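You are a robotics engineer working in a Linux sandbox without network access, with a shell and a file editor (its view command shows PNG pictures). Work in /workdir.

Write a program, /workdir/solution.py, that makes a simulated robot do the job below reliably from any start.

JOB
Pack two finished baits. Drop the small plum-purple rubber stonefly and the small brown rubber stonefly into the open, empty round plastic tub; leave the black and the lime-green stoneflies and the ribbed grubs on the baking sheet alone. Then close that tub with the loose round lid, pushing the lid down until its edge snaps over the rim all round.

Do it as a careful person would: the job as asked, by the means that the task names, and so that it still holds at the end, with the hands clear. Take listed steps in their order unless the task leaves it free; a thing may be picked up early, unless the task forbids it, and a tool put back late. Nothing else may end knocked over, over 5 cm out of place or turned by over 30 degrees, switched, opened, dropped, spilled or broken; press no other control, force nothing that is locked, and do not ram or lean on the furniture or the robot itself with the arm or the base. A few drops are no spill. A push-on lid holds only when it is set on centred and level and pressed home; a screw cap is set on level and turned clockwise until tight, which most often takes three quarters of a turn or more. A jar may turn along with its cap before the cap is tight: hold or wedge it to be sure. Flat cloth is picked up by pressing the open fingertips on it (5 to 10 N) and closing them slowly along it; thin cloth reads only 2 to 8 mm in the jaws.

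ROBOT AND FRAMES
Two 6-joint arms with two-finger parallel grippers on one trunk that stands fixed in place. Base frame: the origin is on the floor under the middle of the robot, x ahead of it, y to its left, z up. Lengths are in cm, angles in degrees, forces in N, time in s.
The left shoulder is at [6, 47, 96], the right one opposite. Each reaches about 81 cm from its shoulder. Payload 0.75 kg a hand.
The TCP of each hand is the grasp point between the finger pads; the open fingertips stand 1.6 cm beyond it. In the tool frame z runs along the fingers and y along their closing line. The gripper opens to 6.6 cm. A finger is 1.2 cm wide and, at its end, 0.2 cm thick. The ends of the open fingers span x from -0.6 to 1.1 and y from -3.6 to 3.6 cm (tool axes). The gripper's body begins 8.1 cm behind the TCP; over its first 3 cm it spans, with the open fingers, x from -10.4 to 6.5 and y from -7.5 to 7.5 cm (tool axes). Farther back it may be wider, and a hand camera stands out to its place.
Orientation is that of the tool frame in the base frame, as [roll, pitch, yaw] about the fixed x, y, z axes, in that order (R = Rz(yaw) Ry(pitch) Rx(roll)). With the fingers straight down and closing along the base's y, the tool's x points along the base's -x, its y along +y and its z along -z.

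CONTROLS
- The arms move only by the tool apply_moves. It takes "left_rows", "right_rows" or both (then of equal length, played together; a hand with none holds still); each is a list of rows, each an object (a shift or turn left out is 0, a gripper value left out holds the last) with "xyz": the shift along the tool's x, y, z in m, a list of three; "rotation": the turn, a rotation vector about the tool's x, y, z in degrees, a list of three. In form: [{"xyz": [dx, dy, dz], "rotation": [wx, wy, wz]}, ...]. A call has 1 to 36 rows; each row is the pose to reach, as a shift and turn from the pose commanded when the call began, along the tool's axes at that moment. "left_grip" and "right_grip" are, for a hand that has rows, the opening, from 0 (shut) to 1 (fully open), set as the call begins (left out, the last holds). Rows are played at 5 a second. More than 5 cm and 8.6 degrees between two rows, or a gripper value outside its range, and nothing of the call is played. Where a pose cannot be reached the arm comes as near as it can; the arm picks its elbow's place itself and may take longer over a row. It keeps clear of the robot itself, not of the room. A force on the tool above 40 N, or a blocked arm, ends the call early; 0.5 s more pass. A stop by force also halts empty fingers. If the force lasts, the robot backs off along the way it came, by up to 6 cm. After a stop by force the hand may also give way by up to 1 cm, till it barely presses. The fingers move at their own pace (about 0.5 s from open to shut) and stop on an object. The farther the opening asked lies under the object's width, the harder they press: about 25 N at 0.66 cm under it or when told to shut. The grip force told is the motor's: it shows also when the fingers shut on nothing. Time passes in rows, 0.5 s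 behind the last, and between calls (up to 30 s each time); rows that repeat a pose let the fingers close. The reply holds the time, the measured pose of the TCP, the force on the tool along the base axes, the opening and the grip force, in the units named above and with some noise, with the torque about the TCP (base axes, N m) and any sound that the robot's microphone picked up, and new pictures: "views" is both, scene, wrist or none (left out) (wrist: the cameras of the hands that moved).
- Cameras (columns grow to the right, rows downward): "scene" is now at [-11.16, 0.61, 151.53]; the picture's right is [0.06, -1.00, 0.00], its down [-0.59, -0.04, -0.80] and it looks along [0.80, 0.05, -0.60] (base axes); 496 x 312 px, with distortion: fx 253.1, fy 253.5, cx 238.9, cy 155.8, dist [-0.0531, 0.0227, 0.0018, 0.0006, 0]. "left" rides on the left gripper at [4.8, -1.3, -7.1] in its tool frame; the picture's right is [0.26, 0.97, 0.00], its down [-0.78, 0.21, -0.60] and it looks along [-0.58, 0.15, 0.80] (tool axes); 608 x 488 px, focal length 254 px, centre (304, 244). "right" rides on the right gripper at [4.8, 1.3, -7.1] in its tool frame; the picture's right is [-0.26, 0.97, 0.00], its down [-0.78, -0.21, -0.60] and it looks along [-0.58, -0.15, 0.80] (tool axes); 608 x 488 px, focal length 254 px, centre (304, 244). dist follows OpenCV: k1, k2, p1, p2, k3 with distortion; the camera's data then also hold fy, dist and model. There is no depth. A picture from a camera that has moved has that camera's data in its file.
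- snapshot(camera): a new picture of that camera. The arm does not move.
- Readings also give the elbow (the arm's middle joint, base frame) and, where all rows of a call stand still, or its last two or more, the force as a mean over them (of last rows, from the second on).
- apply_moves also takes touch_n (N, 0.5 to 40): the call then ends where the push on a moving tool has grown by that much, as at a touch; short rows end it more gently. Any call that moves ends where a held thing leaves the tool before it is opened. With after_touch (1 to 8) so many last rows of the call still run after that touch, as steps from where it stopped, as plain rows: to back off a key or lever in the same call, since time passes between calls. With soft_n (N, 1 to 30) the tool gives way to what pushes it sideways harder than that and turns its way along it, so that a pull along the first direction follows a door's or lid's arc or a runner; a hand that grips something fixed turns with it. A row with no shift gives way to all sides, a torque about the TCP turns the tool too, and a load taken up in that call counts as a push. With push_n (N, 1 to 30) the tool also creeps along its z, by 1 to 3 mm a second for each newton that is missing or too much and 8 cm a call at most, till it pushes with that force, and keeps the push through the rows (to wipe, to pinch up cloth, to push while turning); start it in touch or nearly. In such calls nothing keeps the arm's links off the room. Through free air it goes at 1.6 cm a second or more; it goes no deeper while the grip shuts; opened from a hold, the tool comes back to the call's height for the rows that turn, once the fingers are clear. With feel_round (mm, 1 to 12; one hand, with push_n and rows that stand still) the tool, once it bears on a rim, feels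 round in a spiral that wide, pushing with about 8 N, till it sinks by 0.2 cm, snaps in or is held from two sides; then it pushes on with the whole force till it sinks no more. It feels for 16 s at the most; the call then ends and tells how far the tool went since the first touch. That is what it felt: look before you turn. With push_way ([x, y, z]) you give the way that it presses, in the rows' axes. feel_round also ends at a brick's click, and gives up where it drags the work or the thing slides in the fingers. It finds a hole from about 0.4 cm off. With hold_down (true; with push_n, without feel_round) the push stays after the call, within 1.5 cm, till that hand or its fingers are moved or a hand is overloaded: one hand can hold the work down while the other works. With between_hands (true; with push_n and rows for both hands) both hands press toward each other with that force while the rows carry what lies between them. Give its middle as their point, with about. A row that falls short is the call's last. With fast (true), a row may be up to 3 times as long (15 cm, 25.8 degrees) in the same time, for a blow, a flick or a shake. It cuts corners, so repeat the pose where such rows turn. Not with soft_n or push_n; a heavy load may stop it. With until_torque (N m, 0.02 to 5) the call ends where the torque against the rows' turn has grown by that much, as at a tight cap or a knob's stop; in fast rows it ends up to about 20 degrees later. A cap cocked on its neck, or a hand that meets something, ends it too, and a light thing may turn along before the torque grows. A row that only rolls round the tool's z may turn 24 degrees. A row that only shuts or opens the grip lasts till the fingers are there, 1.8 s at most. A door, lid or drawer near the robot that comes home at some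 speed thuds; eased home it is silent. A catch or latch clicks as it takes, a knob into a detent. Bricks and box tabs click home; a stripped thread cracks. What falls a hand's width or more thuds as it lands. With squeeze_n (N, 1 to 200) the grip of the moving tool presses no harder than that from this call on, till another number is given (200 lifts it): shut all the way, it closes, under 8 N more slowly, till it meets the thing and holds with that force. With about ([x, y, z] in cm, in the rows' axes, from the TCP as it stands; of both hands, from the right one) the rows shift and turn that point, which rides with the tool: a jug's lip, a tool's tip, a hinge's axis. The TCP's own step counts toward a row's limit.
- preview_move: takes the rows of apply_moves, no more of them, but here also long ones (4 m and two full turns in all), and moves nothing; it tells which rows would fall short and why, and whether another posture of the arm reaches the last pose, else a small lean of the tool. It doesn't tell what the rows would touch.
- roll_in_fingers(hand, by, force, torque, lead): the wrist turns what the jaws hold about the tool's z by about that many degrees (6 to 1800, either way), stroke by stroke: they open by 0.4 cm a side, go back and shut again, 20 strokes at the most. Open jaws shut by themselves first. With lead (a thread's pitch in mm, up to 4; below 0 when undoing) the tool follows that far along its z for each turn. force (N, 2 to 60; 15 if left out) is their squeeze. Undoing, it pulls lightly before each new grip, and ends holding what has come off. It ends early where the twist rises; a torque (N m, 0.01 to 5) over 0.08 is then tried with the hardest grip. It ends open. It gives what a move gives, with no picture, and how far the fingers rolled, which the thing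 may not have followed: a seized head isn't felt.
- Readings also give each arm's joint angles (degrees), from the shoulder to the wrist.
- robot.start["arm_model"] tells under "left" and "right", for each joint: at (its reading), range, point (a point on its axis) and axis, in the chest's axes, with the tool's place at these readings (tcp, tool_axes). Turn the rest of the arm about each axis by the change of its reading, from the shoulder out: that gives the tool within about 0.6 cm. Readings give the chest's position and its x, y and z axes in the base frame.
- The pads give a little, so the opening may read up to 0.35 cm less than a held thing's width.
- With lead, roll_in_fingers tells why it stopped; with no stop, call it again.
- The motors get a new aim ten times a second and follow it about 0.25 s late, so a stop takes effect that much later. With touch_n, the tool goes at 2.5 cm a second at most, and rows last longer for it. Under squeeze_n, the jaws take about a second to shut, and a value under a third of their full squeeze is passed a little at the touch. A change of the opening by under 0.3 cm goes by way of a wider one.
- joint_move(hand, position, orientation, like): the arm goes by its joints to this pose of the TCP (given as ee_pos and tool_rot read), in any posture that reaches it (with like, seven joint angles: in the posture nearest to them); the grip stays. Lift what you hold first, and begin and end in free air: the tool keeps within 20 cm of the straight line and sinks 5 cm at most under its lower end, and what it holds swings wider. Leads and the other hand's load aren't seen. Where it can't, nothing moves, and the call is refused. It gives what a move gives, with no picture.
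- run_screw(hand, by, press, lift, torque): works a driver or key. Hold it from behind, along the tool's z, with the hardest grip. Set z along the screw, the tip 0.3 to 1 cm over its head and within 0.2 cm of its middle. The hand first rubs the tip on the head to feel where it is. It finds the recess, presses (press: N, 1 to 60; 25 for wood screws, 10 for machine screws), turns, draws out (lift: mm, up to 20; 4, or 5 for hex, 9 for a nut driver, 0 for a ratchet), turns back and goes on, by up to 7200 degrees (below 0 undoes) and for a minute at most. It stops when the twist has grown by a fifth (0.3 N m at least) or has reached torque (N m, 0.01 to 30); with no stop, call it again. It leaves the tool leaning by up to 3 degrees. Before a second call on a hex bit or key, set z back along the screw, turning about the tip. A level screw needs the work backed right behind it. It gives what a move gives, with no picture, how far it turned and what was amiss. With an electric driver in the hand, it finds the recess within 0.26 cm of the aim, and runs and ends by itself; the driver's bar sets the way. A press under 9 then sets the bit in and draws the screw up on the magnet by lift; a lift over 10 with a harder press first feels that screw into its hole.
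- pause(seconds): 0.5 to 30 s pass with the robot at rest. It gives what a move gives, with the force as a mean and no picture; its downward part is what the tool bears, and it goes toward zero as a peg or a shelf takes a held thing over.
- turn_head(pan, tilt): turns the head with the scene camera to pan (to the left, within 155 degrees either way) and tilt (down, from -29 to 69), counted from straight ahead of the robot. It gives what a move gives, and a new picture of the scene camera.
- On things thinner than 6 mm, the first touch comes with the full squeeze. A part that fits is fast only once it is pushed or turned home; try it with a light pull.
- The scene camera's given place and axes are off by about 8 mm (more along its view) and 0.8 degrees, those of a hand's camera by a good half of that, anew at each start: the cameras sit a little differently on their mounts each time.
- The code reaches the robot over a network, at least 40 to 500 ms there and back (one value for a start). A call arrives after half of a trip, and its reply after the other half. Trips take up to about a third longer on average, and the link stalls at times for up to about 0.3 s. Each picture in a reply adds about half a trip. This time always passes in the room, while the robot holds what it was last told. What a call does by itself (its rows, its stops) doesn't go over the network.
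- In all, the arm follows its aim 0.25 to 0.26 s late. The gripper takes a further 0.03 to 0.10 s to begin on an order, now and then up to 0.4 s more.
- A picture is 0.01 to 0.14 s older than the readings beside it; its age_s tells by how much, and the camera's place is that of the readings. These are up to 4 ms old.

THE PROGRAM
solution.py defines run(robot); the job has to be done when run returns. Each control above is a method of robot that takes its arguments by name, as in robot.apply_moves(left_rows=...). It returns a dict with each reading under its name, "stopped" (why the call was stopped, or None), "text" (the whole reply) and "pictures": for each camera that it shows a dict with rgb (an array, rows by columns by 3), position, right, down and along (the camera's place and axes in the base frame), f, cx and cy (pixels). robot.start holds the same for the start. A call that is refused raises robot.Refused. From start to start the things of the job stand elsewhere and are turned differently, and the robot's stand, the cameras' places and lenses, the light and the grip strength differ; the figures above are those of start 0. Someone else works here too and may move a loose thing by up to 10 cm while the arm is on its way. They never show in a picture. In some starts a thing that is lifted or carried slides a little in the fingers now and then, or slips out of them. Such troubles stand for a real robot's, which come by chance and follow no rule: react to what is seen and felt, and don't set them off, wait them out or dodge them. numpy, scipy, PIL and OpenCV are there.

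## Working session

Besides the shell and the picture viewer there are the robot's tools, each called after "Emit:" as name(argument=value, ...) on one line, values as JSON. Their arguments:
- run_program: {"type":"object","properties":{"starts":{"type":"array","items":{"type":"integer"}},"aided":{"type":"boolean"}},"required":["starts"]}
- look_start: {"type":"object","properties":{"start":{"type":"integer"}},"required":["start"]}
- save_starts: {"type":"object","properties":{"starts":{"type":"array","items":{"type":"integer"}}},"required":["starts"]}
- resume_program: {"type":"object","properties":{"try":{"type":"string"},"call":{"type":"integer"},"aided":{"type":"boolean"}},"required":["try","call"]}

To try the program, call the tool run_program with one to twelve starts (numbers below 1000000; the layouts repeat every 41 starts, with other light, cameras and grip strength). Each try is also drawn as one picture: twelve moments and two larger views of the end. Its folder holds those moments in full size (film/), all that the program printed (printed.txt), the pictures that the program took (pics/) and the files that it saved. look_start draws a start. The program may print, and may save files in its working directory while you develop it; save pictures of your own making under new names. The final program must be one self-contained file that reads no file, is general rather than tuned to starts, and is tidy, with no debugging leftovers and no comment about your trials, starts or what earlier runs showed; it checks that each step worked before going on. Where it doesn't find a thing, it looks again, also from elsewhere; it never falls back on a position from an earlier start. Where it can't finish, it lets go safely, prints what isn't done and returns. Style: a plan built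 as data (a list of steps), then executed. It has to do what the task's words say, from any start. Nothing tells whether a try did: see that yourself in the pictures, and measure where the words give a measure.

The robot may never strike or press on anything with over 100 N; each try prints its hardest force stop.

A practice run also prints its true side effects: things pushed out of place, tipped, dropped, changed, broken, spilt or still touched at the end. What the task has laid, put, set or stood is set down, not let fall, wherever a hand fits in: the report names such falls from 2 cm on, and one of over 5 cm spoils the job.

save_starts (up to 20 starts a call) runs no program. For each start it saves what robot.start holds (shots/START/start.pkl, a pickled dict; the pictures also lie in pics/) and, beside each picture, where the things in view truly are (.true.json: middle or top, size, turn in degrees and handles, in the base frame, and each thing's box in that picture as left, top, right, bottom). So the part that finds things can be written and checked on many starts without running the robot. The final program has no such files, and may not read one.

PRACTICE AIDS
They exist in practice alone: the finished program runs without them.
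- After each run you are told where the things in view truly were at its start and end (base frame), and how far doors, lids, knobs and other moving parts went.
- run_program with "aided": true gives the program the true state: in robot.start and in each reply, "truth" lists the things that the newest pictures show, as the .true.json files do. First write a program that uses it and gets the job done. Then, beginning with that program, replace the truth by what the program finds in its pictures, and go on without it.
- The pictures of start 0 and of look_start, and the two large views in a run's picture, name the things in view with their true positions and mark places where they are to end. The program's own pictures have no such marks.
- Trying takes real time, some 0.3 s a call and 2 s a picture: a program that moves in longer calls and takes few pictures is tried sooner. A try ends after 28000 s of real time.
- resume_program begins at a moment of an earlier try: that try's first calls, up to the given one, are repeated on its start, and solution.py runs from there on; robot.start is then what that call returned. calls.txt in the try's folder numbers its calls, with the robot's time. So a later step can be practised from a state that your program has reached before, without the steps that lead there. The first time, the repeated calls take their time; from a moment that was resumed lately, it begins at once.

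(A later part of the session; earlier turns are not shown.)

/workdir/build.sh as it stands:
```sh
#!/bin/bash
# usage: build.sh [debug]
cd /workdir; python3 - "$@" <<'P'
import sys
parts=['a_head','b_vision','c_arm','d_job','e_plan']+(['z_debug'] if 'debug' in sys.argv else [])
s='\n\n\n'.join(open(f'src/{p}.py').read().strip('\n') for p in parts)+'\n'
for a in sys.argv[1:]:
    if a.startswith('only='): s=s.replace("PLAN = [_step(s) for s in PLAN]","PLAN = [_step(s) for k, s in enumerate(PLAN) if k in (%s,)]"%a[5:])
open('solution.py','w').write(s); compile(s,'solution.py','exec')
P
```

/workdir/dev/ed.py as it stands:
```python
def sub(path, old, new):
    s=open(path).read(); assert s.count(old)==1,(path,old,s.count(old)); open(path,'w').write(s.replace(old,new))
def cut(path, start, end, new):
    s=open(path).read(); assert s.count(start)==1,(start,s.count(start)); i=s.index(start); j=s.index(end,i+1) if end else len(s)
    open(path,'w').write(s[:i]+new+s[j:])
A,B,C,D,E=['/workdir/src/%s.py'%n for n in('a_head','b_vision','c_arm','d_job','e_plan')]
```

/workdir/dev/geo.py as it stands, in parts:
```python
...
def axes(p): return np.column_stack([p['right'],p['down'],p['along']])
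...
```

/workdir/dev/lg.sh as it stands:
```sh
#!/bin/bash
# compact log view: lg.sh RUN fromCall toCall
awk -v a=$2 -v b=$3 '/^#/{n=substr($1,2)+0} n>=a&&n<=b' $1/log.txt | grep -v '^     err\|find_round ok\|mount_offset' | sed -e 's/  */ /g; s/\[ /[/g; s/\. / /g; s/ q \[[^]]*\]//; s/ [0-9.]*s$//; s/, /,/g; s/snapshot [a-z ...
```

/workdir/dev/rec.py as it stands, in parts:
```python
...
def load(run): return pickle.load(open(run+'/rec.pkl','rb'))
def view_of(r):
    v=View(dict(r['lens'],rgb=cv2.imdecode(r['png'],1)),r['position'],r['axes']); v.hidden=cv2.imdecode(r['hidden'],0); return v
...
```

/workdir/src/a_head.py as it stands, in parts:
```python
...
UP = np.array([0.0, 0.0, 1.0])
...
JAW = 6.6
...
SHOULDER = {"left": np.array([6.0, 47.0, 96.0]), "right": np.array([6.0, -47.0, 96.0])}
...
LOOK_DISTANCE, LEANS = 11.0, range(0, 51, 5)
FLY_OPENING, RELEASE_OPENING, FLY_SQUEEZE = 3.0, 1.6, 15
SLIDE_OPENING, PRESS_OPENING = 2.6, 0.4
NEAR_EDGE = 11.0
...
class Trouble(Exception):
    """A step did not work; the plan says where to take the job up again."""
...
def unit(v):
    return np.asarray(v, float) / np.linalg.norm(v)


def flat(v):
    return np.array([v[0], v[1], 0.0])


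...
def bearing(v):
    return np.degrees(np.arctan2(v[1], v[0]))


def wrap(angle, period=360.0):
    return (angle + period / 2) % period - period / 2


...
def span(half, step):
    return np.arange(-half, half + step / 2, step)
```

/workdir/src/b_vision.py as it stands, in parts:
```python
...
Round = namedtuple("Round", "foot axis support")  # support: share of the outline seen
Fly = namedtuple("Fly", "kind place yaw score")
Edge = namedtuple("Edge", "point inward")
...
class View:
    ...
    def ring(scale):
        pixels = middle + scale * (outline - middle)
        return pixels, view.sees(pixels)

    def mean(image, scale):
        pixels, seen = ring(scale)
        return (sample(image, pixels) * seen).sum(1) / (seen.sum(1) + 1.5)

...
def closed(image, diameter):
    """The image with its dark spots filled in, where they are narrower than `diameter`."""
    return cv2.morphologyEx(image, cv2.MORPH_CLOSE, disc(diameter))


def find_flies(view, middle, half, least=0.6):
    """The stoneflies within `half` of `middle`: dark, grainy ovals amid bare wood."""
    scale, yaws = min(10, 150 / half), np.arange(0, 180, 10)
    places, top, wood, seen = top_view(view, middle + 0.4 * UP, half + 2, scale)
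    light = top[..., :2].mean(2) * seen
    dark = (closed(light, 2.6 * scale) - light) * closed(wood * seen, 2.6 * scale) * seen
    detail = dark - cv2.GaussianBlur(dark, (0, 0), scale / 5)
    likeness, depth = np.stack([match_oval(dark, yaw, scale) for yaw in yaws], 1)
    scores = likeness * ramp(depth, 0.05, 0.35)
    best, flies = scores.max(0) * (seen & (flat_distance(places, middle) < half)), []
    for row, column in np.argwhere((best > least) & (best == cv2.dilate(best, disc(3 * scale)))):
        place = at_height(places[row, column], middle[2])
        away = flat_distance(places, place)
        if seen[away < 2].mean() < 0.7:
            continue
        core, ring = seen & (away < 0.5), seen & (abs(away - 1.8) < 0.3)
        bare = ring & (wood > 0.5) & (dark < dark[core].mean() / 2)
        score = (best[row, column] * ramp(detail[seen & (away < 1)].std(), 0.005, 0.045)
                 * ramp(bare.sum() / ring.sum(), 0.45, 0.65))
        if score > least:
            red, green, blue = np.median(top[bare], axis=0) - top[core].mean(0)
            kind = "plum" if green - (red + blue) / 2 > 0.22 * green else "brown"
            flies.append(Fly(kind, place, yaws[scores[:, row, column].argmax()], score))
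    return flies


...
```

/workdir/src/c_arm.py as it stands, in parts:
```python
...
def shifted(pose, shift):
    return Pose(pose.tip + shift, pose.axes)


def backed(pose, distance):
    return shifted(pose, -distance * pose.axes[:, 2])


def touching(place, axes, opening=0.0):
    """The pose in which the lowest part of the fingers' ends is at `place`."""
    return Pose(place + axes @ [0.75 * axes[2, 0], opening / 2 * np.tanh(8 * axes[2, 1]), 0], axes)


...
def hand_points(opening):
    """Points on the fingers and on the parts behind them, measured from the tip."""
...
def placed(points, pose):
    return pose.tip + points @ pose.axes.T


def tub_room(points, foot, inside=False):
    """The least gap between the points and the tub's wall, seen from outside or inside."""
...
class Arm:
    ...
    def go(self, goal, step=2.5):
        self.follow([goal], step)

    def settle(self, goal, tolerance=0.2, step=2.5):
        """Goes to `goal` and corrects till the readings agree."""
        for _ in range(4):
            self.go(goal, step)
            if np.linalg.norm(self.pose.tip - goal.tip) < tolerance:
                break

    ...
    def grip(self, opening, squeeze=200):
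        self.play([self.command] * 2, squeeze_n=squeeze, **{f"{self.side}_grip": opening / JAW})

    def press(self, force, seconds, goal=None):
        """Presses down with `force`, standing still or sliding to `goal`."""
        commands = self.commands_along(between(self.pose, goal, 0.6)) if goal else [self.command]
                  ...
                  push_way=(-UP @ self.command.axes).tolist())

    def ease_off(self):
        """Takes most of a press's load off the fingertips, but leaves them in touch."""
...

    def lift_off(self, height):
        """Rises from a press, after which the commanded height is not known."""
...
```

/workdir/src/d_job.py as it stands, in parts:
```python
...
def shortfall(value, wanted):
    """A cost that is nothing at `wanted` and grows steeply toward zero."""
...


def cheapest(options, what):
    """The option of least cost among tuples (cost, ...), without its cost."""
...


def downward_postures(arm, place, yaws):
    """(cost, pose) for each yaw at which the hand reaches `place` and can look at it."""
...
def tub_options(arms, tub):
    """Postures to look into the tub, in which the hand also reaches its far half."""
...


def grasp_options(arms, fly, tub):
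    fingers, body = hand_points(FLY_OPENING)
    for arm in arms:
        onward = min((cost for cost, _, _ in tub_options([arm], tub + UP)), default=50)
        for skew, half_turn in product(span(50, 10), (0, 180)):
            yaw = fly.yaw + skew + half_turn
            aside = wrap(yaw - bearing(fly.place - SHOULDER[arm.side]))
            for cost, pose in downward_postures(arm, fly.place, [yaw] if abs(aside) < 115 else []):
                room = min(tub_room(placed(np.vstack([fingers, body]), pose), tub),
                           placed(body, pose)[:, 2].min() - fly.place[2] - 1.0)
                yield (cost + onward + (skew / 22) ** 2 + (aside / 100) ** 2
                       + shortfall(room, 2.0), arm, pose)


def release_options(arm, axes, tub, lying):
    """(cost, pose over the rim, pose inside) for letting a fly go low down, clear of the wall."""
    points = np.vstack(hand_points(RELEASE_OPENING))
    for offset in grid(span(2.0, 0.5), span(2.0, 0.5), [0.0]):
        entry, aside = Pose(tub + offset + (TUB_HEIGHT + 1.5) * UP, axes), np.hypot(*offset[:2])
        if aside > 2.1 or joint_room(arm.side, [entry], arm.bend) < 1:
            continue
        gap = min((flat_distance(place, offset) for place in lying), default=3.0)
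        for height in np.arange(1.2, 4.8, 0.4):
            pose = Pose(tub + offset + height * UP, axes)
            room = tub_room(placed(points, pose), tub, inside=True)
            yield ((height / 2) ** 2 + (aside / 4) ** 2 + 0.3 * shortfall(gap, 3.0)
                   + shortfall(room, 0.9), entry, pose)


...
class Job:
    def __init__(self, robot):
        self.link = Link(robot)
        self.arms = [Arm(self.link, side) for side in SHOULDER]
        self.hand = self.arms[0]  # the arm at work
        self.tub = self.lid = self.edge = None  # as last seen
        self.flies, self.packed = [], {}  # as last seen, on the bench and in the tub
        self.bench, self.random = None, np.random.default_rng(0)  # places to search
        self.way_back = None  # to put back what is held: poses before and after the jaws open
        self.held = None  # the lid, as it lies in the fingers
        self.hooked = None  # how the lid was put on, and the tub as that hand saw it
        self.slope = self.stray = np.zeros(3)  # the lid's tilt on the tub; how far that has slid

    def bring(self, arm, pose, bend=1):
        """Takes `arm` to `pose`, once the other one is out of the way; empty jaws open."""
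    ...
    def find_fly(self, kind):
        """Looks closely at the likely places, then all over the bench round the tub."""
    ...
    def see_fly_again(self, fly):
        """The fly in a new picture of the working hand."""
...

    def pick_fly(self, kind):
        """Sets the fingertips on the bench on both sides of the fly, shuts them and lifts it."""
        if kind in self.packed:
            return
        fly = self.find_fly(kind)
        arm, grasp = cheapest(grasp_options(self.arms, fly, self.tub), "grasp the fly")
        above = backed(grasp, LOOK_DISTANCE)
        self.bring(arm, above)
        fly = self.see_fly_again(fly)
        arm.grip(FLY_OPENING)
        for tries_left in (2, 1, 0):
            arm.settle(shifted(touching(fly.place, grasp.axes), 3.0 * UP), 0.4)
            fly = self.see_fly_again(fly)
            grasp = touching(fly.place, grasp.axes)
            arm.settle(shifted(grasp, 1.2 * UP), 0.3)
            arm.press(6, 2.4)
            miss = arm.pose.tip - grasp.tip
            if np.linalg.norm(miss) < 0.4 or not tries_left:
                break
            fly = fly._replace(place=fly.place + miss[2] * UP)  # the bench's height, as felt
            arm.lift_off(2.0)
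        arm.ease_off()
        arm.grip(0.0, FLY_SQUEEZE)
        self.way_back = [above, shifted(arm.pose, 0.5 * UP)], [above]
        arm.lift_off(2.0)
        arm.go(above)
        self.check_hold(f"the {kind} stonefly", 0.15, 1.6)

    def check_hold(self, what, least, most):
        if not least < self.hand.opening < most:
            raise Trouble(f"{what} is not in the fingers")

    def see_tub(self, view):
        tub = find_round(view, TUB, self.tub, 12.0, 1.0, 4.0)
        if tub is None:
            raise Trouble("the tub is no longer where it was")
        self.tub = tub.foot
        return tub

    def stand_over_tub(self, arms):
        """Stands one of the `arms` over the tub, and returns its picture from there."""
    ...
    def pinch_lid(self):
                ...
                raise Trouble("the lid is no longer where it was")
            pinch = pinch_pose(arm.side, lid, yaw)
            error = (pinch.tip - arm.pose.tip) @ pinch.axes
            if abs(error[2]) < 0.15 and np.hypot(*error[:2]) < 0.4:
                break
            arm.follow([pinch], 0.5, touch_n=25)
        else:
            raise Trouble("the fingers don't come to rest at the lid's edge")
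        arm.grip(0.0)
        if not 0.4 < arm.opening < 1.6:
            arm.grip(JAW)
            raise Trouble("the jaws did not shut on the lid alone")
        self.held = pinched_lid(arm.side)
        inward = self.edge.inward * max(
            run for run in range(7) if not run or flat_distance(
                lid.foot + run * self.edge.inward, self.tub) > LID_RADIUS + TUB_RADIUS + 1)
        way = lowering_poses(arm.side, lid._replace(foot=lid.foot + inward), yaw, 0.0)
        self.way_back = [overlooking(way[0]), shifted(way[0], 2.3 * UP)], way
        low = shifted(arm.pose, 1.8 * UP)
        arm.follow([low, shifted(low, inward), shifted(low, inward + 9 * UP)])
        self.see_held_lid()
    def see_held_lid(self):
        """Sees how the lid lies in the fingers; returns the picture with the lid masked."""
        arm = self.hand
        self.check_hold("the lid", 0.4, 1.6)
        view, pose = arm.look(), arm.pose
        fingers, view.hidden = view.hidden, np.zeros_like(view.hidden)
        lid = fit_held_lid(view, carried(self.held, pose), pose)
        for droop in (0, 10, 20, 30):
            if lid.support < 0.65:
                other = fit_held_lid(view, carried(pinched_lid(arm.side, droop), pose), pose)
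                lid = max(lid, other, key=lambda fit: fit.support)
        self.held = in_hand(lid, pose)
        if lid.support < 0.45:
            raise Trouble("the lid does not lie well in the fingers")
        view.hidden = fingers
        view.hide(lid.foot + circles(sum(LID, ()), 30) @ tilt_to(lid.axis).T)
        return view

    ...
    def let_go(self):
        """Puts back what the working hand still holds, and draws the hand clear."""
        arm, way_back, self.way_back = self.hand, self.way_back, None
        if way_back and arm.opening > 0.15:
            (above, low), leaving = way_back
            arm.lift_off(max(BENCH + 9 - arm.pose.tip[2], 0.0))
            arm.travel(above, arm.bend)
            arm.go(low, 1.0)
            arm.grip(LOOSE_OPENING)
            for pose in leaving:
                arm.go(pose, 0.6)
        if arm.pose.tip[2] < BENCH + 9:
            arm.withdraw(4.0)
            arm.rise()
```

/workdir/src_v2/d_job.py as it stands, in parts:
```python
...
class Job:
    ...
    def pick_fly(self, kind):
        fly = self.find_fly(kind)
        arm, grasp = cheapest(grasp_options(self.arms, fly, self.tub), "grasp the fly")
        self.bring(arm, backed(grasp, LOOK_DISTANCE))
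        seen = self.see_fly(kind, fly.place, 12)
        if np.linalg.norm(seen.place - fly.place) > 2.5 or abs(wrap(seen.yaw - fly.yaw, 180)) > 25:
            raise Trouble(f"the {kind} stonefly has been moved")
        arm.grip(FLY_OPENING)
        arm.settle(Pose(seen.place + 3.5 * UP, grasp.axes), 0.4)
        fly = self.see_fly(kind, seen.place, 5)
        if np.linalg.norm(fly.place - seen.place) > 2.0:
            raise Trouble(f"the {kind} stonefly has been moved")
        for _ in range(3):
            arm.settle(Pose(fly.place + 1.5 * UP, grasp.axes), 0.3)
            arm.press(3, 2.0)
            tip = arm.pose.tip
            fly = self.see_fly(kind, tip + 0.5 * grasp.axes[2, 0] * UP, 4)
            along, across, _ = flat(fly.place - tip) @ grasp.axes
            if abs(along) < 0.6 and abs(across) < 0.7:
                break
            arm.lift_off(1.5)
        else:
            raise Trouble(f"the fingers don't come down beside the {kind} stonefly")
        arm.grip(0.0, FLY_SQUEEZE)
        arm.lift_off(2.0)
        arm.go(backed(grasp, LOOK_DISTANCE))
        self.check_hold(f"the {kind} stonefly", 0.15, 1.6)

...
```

```bash
cd /workdir && python3 dev/sum.py runs/056*; grep -n "== pick up the brown" runs/056_start16/log.txt | head -2; W=150 dev/lg.sh runs/056_start16 44 76
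```

```text
056_start16 t396 <pick up the pl: the plum stonefly is no longer where it was> <pick up the br: the brown stonefly is not in the fingers> <pick up the br: the brown stonefly is not in the fingers> <pick up the br: the brown stonefly is not in the fingers> <pick up the br: the brown stonefly is not in the fingers> <pick up the br: the brown stonefly is not in the fingers> not done: pick up the brown stonefly, dr
056_start17 t342 <pick up the br: the brown stonefly is no longer where it was> op0.73 0.0,0.0,2.7/0 m1.2 [-0.7 -0.4] stray [-0.6 0.5] SNAP P done
056_start22 t328 <pick up the br: the brown stonefly is no longer where it was> op0.69 0.0,0.3,2.7/0 m0.4 [-0.3 -1. ] stray [-0.4 0.6] SNAP P done
056_start28 t314 <pick up the pl: the plum stonefly is no longer where it was> op0.77 0.0,0.0,2.7/0 m2.1 [-0.6 0.3] stray [-1. 0.2] SNAP P done
056_start9 t332 <pick up the br: the brown stonefly is no longer where it was> op0.74 0.0,0.0,2.7/0 m1.2 [-0.7 -0.2] stray [-0.5 0.3] SNAP P done
111:== pick up the brown stonefly
179:== pick up the brown stonefly
#44 l r6 tip [40.7 15.97 108.36] op 1.55
#45 l r4 tip [40.58 16.08 107.66] op 1.55
#46 l r2 left 1.0 tip [40.57 16.11 107.47] op 6.61
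#47 S pl[41.1,16.4,94.7] y140 tub[40.1,16.6,97.0] t0 lid[47.0,0.0,94.6] t0
 fit [40.63 16.2 93.9 ] axis [-1.9 -0 ] sup 0.97
 ff_in_tub plum: [0.7 0 0.7]
== pick up the brown stonefly
#48 l r7 tip [39.84 25.68 105.06] op 6.61
#49 S pl[41.1,16.4,94.7] y140 tub[40.1,16.6,97.0] t0 br[54.8,41.2,94.3] y-179 lid[47.0,0.0,94.6] t0
 ff []
#50 l r11 tip [41.84 5.85 104.5 ] op 6.61
#51 S pl[41.1,16.4,94.7] y140 tub[40.1,16.6,97.0] t0 lid[47.0,0.0,94.6] t0
 ff []
#52 l r11 tip [52.07 20.5 104.92] op 6.61
#53 S tub[40.1,16.6,97.0] t0 lid[47.0,0.0,94.6] t0
 ff []
#54 l r11 tip [37.13 10.54 105.12] op 6.61
#55 S pl[41.1,16.4,94.7] y140 tub[40.1,16.6,97.0] t0 lid[47.0,0.0,94.6] t0
 ff []
#56 l r15 tip [52.76 35.9 104.76] op 6.61
#57 S tub[40.1,16.6,97.0] t0 br[54.8,41.2,94.3] y-179 lid[47.0,0.0,94.6] t0
 ff [brown [55.2 41.2] y10 s0.84]
#58 l r7 tip [54.21 40.98 104.96] op 6.61
#59 S tub[40.1,16.6,97.0] t0 br[54.8,41.2,94.3] y-179 lid[47.0,0.0,94.6] t0
 ff [brown [55 41.4] y0 s0.86]
#60 l r2 left 0.45 tip [54.23 41.03 104.98] op 3.02
#61 l r7 tip [55.04 41.3 96.9 ] op 3.02
#62 S tub[40.1,16.6,97.0] t0 br[54.8,41.2,94.3] y-179 lid[47.0,0.0,94.6] t0
 ff [brown [54.7 41.2] y10 s0.73]
#63 l r4 tip [54.85 41.23 95.11] op 3.02
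#64 l r13 push_n: 6 tip [54.88 41.11 94 ] op 2.96 [11.4,-1.0,18.5]
#65 l r2 tip [54.86 41.11 94.02] op 2.98
#66 l r2 left 0.0 tip [54.87 41.01 94.02] op 2.6
#67 l r3 tip [54.56 41.1 94.76] op 1.03
#68 l r2 tip [54.61 41.18 95.92] op 0.0
#69 l jm tip [54.55 41.17 95.56] op 0.0
#70 l r7 tip [54.02 40.95 104.87] op 0.0
!! TROUBLE the brown stonefly is not in the fingers
== find the things
#71 l r14 tip [29.83 46.95 116.04] op 0.0
#72 turn_head None tub[40.1,16.6,97.0] t0 br[54.8,41.2,94.3] y-179
 fit [41.76 15.66 94 ] axis [-0 0.] sup 0.86
 fit [50.09 -0.68 94 ] axis [0.1 0 ] sup 0.96
 find_front_edge [33.09 -0.97 94 ] 1.0
 ff []
== look into the tub
#73 l r17 tip [41.89 15.76 107.93] op 0.0
#74 l r2 left 1.0 tip [41.81 15.64 107.97] op 6.6
#75 S pl[41.1,16.4,94.7] y140 tub[40.1,16.6,97.0] t0 lid[47.0,0.0,94.6] t0
 fit [40.67 16.14 93.87] axis [-2.1 0 ] sup 0.81
 ff_in_tub plum: [0.7 0.1 0.7]
== pick up the plum stonefly
== drop the plum stonefly
== pick up the brown stonefly
#76 l r9 tip [39.76 27.7 105.14] op 6.6
```

```bash
cd /workdir && python3 - <<'E'
exec(open('dev/ed.py').read())
sub(B,'Fly = namedtuple("Fly", "kind place yaw score")','Fly = namedtuple("Fly", "kind place yaw score inland")  # inland: a shift clear of an edge')
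sub(B,'''    light = top[..., :2].mean(2) * seen
    dark = (closed(light, 2.6 * scale) - light) * closed(wood * seen, 2.6 * scale) * seen
''','''    light, bench = top[..., :2].mean(2) * seen, closed(wood * seen, 2.6 * scale)
    dark = (closed(light, 2.6 * scale) - light) * bench * seen
''')
sub(B,'''            flies.append(Fly(kind, place, yaws[scores[:, row, column].argmax()], score))
''','''            beyond = ring & (bench < 0.5)
            overlap = 1 - np.cos(np.pi * beyond.sum() / ring.sum())
            inland = overlap * flat((place - places[beyond]).mean(0)) if beyond.any() else 0 * UP
            flies.append(Fly(kind, place, yaws[scores[:, row, column].argmax()], score, inland))
''')
cut(D,'    def pick_fly(self, kind):','    def check_hold','''    def pick_fly(self, kind):
        """Sets the fingertips on the bench on both sides of the fly, shuts them and lifts it."""
        if kind in self.packed:
            return
        fly = self.find_fly(kind)
        yaw = fly.yaw + GRASP_SKEWS[self.grasps[kind] % len(GRASP_SKEWS)]
        arm, grasp = cheapest(grasp_options(self.arms, fly.place, yaw, self.tub), "grasp the fly")
        above, across = backed(grasp, LOOK_DISTANCE), unit(flat(grasp.axes[:, 1]))
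        self.bring(arm, above)
        fly = self.see_fly_again(fly)
        inland = np.clip(1.2 * fly.inland @ across, -0.7, 0.7) * across
        arm.grip(FLY_OPENING)
        for tries_left in (2, 1, 0):
            arm.settle(shifted(touching(fly.place + inland, grasp.axes), 3.0 * UP), 0.4)
            fly = self.see_fly_again(fly)
            grasp = touching(fly.place + inland, grasp.axes)
            arm.settle(shifted(grasp, 1.2 * UP), 0.3)
            arm.press(6, 2.4)
            miss = arm.pose.tip - grasp.tip
            if np.linalg.norm(miss) < 0.4 or not tries_left:
                break
            fly = fly._replace(place=fly.place + miss[2] * UP)  # the bench's height, as felt
            arm.lift_off(2.0)
        arm.ease_off()
        self.grasps[kind] += 1
        self.shut_on(f"the {kind} stonefly", FLY_SQUEEZE)
        self.way_back = [above, shifted(arm.pose, 0.5 * UP)], [above]
        arm.lift_off(2.0)
        arm.go(above)
        self.check_hold(f"the {kind} stonefly")

    def shut_on(self, what, squeeze=200):
        """Shuts the jaws, and opens them again unless they stop at the width of `what`."""
        arm, opening = self.hand, self.hand.opening
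        arm.grip(0.0, squeeze)
        if not HELD[0] < arm.opening < HELD[1]:
            arm.grip(min(opening, JAW))
            raise Trouble(f"the jaws did not shut on {what}")

''')
cut(D,'    def check_hold','    def see_tub','''    def check_hold(self, what):
        if not HELD[0] < self.hand.opening < HELD[1]:
            raise Trouble(f"{what} is not in the fingers")

''')
s=open(D).read()
s=s.replace('stonefly", 0.15, 1.6)','stonefly")').replace('"the lid", 0.4, 1.6)','"the lid")').replace('arm.opening > 0.15','arm.opening > HELD[0]')
open(D,'w').write(s)
sub(D,'''        arm.grip(0.0)
        if not 0.4 < arm.opening < 1.6:
            arm.grip(JAW)
            raise Trouble("the jaws did not shut on the lid alone")
''','''        self.shut_on("the lid")
''')
cut(D,'def grasp_options','def release_options','''def grasp_options(arms, place, fly_yaw, tub):
    fingers, body = hand_points(FLY_OPENING)
    for arm in arms:
        onward = min((cost for cost, _, _ in tub_options([arm], tub + UP)), default=50)
        for skew, half_turn in product(span(50, 10), (0, 180)):
            yaw = fly_yaw + skew + half_turn
            aside = wrap(yaw - bearing(place - SHOULDER[arm.side]))
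            for cost, pose in downward_postures(arm, place, [yaw] if abs(aside) < 115 else []):
                room = min(tub_room(placed(np.vstack([fingers, body]), pose), tub),
                           placed(body, pose)[:, 2].min() - place[2] - 1.0)
                yield (cost + onward + (skew / 22) ** 2 + (aside / 100) ** 2
                       + shortfall(room, 2.0), arm, pose)


''')
sub(D,'''        self.bench, self.random =''','''        self.grasps = Counter()  # how often each fly has been grasped
        self.bench, self.random =''')
sub(A,'''SLIDE_OPENING,''','''GRASP_SKEWS = (0, 0, 30, -30)  # off the fly's length, from one grasp to the next
HELD = (0.15, 1.6)  # the openings at which a fly or the lid is in the jaws
SLIDE_OPENING,''')
E
./build.sh debug && python3 - <<'E'
import sys; sys.path.insert(0,'/workdir/dev')
from rec import *
for run in ('056_start16','056_start17','056_start9','056_start28'):
    k=0
    for r in load('/workdir/runs/'+run):
        if r['f']=='find_flies' and r['args'][1]<5 and k<7:
            k+=1; print(run,r['n'],'op',r['opening'],[(f.kind,round(f.score,2),f.inland[:2].round(2)) for f in find_flies(view_of(r),*r['args'])])
E
```

```text
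056_start16 11 op 6.59 [('plum', np.float64(0.87), array([0., 0.]))]
056_start16 14 op 3.0 []
056_start16 26 op 6.63 [('plum', np.float64(0.86), array([0., 0.]))]
056_start16 29 op 2.99 [('plum', np.float64(0.85), array([0., 0.]))]
056_start16 59 op 6.61 [('brown', np.float64(0.86), array([-0.02, -0.61]))]
056_start16 62 op 3.02 [('brown', np.float64(0.73), array([-0.02, -0.63]))]
056_start16 91 op 6.6 [('brown', np.float64(0.86), array([-0.02, -0.62]))]
056_start17 13 op 6.57 [('plum', np.float64(0.85), array([0., 0.]))]
056_start17 16 op 2.98 [('plum', np.float64(0.83), array([0., 0.]))]
056_start17 38 op 6.61 [('brown', np.float64(0.82), array([0.86, 0.02]))]
056_start17 41 op 2.99 []
056_start17 53 op 6.63 [('brown', np.float64(0.93), array([0., 0.]))]
056_start17 56 op 3.01 [('brown', np.float64(0.92), array([0., 0.]))]
056_start9 15 op 6.61 [('plum', np.float64(0.81), array([0., 0.]))]
056_start9 18 op 3.0 [('plum', np.float64(0.85), array([0., 0.]))]
056_start9 40 op 6.63 [('brown', np.float64(0.82), array([0.47, 0.03]))]
056_start9 43 op 2.99 []
056_start9 55 op 6.57 [('brown', np.float64(0.8), array([0., 0.]))]
056_start9 58 op 3.02 [('brown', np.float64(0.76), array([0., 0.]))]
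056_start28 12 op 6.62 [('plum', np.float64(0.84), array([0., 0.]))]
056_start28 15 op 3.01 []
056_start28 28 op 6.6 [('plum', np.float64(0.89), array([0., 0.]))]
056_start28 31 op 2.97 [('plum', np.float64(0.89), array([0., 0.]))]
056_start28 54 op 6.6 [('brown', np.float64(0.84), array([0., 0.]))]
056_start28 57 op 3.01 [('brown', np.float64(0.84), array([0., 0.]))]
```

```bash
cd /workdir && grep -h "^#38 \|^#41 " runs/056_start17/log.txt | cut -c1-150;  grep -h "^#40 \|^#43 " runs/056_start9/log.txt | cut -c1-150; python3 dev/t_brink.py 056; grep -h -B2 -A2 "_grip': 0.0" runs/056_start22/log.txt | grep -v err | sed -e 's/  */ /g; s/ q \[[^]]*\]//' | cut -c1-110
```

```text
#38 snapshot left pl[44.5, 6.5, 94.7] y131 tub[42.8, 7.9, 97.0] t0 br[26.5, 19.9, 94.3] y-98 lid[42.0, -10.0, 94.6] t0
#41 snapshot left tub[42.8, 7.9, 97.0] t0 br[33.0, 14.0, 94.3] y-128 lid[42.0, -10.0, 94.6] t0
#40 snapshot left pl[42.2, 12.5, 94.7] y-48 tub[41.6, 12.4, 97.0] t0 br[32.0, 19.1, 94.3] y58 lid[47.0, -10.0, 94.6] t0
#43 snapshot left pl[42.2, 12.5, 94.7] y-48 tub[41.6, 12.4, 97.0] t0 br[39.9, 19.1, 94.3] y109 lid[47.0, -10.0, 94.6] t0
056_start17 | E88 6.4(-0.8) y1 | E90 6.4(-0.8) y1 | L101 1.6(-1.0) true 2.6 | l skew -29
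056_start22 | E89 9.2(-0.9) y0 | E91 9.2(-0.9) y0 | L102 1.8(-0.9) true 2.7 | l skew -30
056_start28 | E89 6.9(-0.8) y-2 | E91 6.9(-0.8) y-2 | L102 1.5(-0.9) true 2.4 | l skew -32
056_start9 | E91 7.2(-0.9) y3 | E93 7.2(-0.9) y3 | L104 1.9(-1.0) true 2.9 | l skew -17
#18 t40 l r13 {'push_n': 6} tip [49.61 16.48 94.29] op 2.99 [18.0, -11.9, 12.8]
#19 t41 l r2 tip [49.6 16.49 94.29] op 2.99
#20 t43 l r2 {'left_grip': 0.0} tip [49.6 16.49 94.26] op 0.64
#21 t45 l r3 tip [49.38 16.61 95.52] op 0.64
#22 t46 l r1 tip [49.49 16.55 96.44] op 0.64
--
#58 t125 l r13 {'push_n': 6} tip [28.42 32.33 94.1 ] op 3.0 [4.1, -3.6, 24.1]
#59 t126 l r2 tip [28.34 32.37 94.12] op 2.9
#60 t129 l r2 {'left_grip': 0.0} tip [28.27 32.56 94.12] op 0.62
#61 t131 l r3 tip [28.01 32.69 95.26] op 0.62
#62 t132 l r1 tip [28.03 32.69 96.04] op 0.62
--
 mount_offset (array([ 0.16, 0.44, -1.4 ]), np.float32(0.27142307)) 0.2s
 fit_round [30.21 -1.69 92.91] axis [ 1.5 -2. ] sup 0.93 0.4s
#113 t249 l r2 {'left_grip': 0.0} tip [27.23 0.18 94.61] op 0.89
#114 t252 l r12 tip [ 33.24 0.03 105.28] op 0.69
#115 snapshot left pl[31.8, 13.1, 94.7] y-54 tub[33.2, 12.9, 97.0] t0 br[33.0, 11.6, 95.5] y-67 lid[33.9, -3.8
--
 fit_round [31.45 12.98 98.87] axis [4.2 2.2] sup 0.94 0.3s
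 find_round ok 0.4s
#144 t311 l r2 {'left_grip': 0.060606060606060615} tip [ 30.81 13.81 110.02] op 0.39
#145 t313 l r7 tip [ 31.44 12.93 101.48] op 0.39
```

Emit:
run_program(starts=[16,26,27,29,0,1], aided=true)

```text
start 16: the program ran to its end; ended at 275 s after 136 calls; force stops 0; side effects: none; picture: runs/057_start16/film.png
truly, at the start (base frame, cm): plum stonefly middle [39.1, 27.5, 94.3], turned -160.0 degrees; bait tub middle [40.1, 16.6, 97.0], turned -40.0 degrees; brown stonefly middle [54.8, 41.2, 94.3], turned -179.0 degrees; tool drawer middle [48.6, -27.4, 83.5], slid to 0.0 (shut 0.0, open 30.0); jug cap middle [66.9, 22.0, 101.2], turned -90.0 degrees; hook drawer middle [48.6, 15.4, 83.5], slid to 0.0 (shut 0.0, open 30.0)
truly, at the end (base frame, cm): bait tub middle [38.4, 17.2, 97.0], turned -39.0 degrees; tub lid middle [38.4, 17.2, 99.6], turned -74.0 degrees; tool drawer middle [48.6, -27.4, 83.5], slid to 0.0 (shut 0.0, open 30.0)
truly, parts that move: tool drawer slides from 0 (shut) to 300 (open) mm: 0 at the start, 0 to 0 on the way, 0 at the end; hook drawer slides from 0 (shut) to 300 (open) mm: 0 at the start, 0 to 0 on the way, 0 at the end
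done

start 26: the program ran to its end; ended at 298 s after 154 calls; force stops 0; side effects: none; picture: runs/057_start26/film.png
truly, at the start (base frame, cm): plum stonefly middle [51.2, 8.3, 94.3], turned 128.0 degrees; bait tub middle [40.3, -1.7, 97.0], turned -90.0 degrees; brown stonefly middle [46.2, 15.4, 94.3], turned -10.0 degrees; tub lid middle [47.0, -20.0, 94.6], turned -90.0 degrees; hook drawer middle [48.6, -4.6, 83.5], slid to 0.0 (shut 0.0, open 30.0); jug cap middle [66.9, 2.0, 101.2], turned -90.0 degrees
truly, at the end (base frame, cm): plum stonefly middle [40.8, -3.5, 94.7], turned 122.0 degrees; bait tub middle [39.8, -1.7, 97.0], turned -88.0 degrees; brown stonefly middle [39.2, -1.1, 95.0], turned -53.0 degrees; tool drawer middle [48.6, -47.4, 83.5], slid to 0.0 (shut 0.0, open 30.0)
truly, parts that move: hook drawer slides from 0 (shut) to 300 (open) mm: 0 at the start, 0 to 0 on the way, 0 at the end; tool drawer slides from 0 (shut) to 300 (open) mm: 0 at the start, 0 to 0 on the way, 0 at the end
pick up the plum stonefly: the plum stonefly is no longer where it was
done

start 27: the program ran to its end; ended at 285 s after 147 calls; force stops 0; side effects: none; picture: runs/057_start27/film.png
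truly, at the start (base frame, cm): plum stonefly middle [40.5, 23.2, 94.3], turned 141.0 degrees; bait tub middle [36.7, 6.9, 97.0], turned 118.0 degrees; tool drawer middle [48.6, -37.4, 83.5], slid to 0.0 (shut 0.0, open 30.0); tub lid middle [47.0, -10.0, 94.6], turned -90.0 degrees; jug cap middle [66.9, 12.0, 101.2], turned -90.0 degrees; hook drawer middle [48.6, 5.4, 83.5], slid to 0.0 (shut 0.0, open 30.0); tub lid middle [67.9, 9.7, 99.9], turned -90.0 degrees; plastisol puck middle [67.9, 9.7, 96.7], turned -90.0 degrees; bait tub middle [67.9, 9.7, 97.4], turned -90.0 degrees
truly, at the end (base frame, cm): bait tub middle [36.5, 7.2, 97.0], turned 119.0 degrees; tool drawer middle [48.6, -37.4, 83.5], slid to 0.0 (shut 0.0, open 30.0); tub lid middle [36.5, 7.2, 99.6], turned -93.0 degrees
truly, parts that move: tool drawer slides from 0 (shut) to 300 (open) mm: 0 at the start, 0 to 0 on the way, 0 at the end; hook drawer slides from 0 (shut) to 300 (open) mm: 0 at the start, 0 to 0 on the way, 0 at the end
done

start 29: the program ran to its end; ended at 274 s after 140 calls; force stops 0; side effects: none; picture: runs/057_start29/film.png
truly, at the start (base frame, cm): plum stonefly middle [48.1, 13.9, 94.3], turned -23.0 degrees; bait tub middle [44.8, 5.8, 97.0], turned 179.0 degrees; brown stonefly middle [44.2, 24.5, 94.3], turned -173.0 degrees; tool drawer middle [48.6, -37.4, 83.5], slid to 0.0 (shut 0.0, open 30.0); jug cap middle [66.9, 12.0, 101.2], turned -90.0 degrees; tub lid middle [47.0, -10.0, 94.6], turned -90.0 degrees; hook drawer middle [48.6, 5.4, 83.5], slid to 0.0 (shut 0.0, open 30.0); tub lid middle [67.9, 9.7, 99.9], turned -90.0 degrees; plastisol puck middle [67.9, 9.7, 96.7], turned -90.0 degrees; bait tub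 middle [67.9, 9.7, 97.4], turned -90.0 degrees
truly, at the end (base frame, cm): bait tub middle [44.1, 6.0, 97.0], turned 179.0 degrees; tool drawer middle [48.6, -37.4, 83.5], slid to 0.0 (shut 0.0, open 30.0)
truly, parts that move: tool drawer slides from 0 (shut) to 300 (open) mm: 0 at the start, 0 to 0 on the way, 0 at the end; hook drawer slides from 0 (shut) to 300 (open) mm: 0 at the start, 0 to 0 on the way, 0 at the end
done

start 0: the program ran to its end; ended at 239 s after 131 calls; force stops 0; side effects: none; picture: runs/057_start0/film.png
truly, at the start (base frame, cm): plum stonefly middle [54.7, 14.6, 94.3], turned 140.0 degrees; bait tub middle [46.1, 1.4, 97.0], turned 109.0 degrees; brown stonefly middle [36.6, 15.2, 94.3], turned 14.0 degrees
truly, at the end (base frame, cm): bait tub middle [46.1, 3.1, 97.0], turned 104.0 degrees
truly, parts that move: hook drawer slides from 0 (shut) to 300 (open) mm: 0 at the start, 0 to 0 on the way, 0 at the end; tool drawer slides from 0 (shut) to 300 (open) mm: 0 at the start, 0 to 0 on the way, 0 at the end
done

start 1: the program ran to its end; ended at 281 s after 143 calls; force stops 0; side effects: none; picture: runs/057_start1/film.png
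truly, at the start (base frame, cm): plum stonefly middle [48.0, 14.9, 94.3], turned 144.0 degrees; bait tub middle [32.2, 14.1, 97.0], turned 81.0 degrees; brown stonefly middle [45.3, 20.6, 94.3], turned -118.0 degrees; jug cap middle [61.9, 17.0, 101.2], turned -90.0 degrees; tub lid middle [42.0, -5.0, 94.6], turned -90.0 degrees; tool drawer middle [43.6, -32.4, 83.5], slid to 0.0 (shut 0.0, open 30.0); tub lid middle [62.9, 14.7, 99.9], turned -90.0 degrees; hook drawer middle [43.6, 10.4, 83.5], slid to 0.0 (shut 0.0, open 30.0); plastisol puck middle [62.9, 14.7, 96.7], turned -90.0 degrees; bait tub middle [62.9, 14.7, 97.4], turned -90.0 degrees; chartreuse bottle cap middle [56.0, -82.0, 108.0], turned -90.0 degrees
truly, at the end (base frame, cm): bait tub middle [31.3, 14.4, 97.0], turned 83.0 degrees; tub lid middle [31.3, 14.4, 99.6], turned -82.0 degrees; tool drawer middle [43.6, -32.4, 83.5], slid to 0.0 (shut 0.0, open 30.0); chartreuse bottle cap middle [56.0, -82.0, 108.0], turned -90.0 degrees
truly, parts that move: tool drawer slides from 0 (shut) to 300 (open) mm: 0 at the start, 0 to 0 on the way, 0 at the end; hook drawer slides from 0 (shut) to 300 (open) mm: 0 at the start, 0 to 0 on the way, 0 at the end
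pick up the plum stonefly: the plum stonefly is no longer where it was
done
```

```bash
cd /workdir && cp -r src src_v11; ls runs/057_start0 runs/057_start0/film; python3 dev/sum.py runs/057*; for r in runs/057*; do grep snapshot $r/log.txt | tail -1 | cut -c1-170; done
```

```text
runs/057_start0:
calls.txt
film
film.png
log.txt
pics
printed.txt
rec.pkl
solution.py

runs/057_start0/film:
00_0s.png
01_17s.png
02_35s.png
03_47s.png
04_64s.png
05_83s.png
06_102s.png
07_127s.png
08_150s.png
09_173s.png
10_205s.png
11_239s.png
057_start0 t239 op0.76 -0.1,0.3,2.7/0 m0.2 [0.2 0.4] stray [-0.3 0.3] P SNAP done
057_start1 t281 <pick up the pl: the plum stonefly is no longer where it was> op0.74 0.0,0.0,2.7/0 m1.1 [-0.5 -0.8] stray [-0.8 0.6] SNAP P done
057_start16 t274 op0.89 0.0,0.0,2.7/0 m1.8 [-0.6 -0.4] stray [-1.2 0.6] SNAP P done
057_start26 t298 <pick up the pl: the plum stonefly is no longer where it was> op0.76 0.0,-0.1,2.7/0 m0.5 [-0.8 0.4] stray [-0.2 -0. ] SNAP P done
057_start27 t285 op0.68 0.1,0.0,2.7/0 m0.3 [-0.8 0.4] stray [-0.2 -0.4] SNAP P done
057_start29 t274 op0.77 0.1,0.0,2.7/0 m0.6 [-0.5 -0.4] stray [-0.2 0.4] SNAP P done
#120 snapshot left pl[48.4, 2.3, 94.7] y135 tub[46.2, 2.9, 97.0] t0 br[47.6, 5.1, 94.7] y-33 lid[46.1, 3.2, 99.7] t0
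#135 snapshot left pl[31.2, 13.3, 94.7] y128 tub[31.4, 14.4, 97.0] t0 br[32.1, 13.8, 94.7] y-52 lid[31.4, 14.4, 99.7] t0
#128 snapshot left pl[38.7, 16.3, 94.7] y143 tub[38.5, 17.2, 97.0] t0 br[38.4, 17.6, 94.7] y144 lid[38.5, 17.2, 99.7] t0
#146 snapshot right pl[40.8, -3.4, 94.7] y122 tub[39.8, -1.5, 97.0] t0 br[39.2, -1.0, 95.0] y-53 lid[39.8, -1.6, 99.7] t0
#139 snapshot left pl[37.2, 6.4, 94.7] y133 tub[36.5, 7.1, 97.0] t0 br[37.1, 5.0, 94.7] y-45 lid[36.6, 7.1, 99.7] t0
#132 snapshot left pl[44.3, 4.5, 94.7] y-50 tub[44.1, 6.0, 97.0] t0 br[43.7, 6.3, 94.7] y128 lid[44.2, 6.0, 99.7] t0
```

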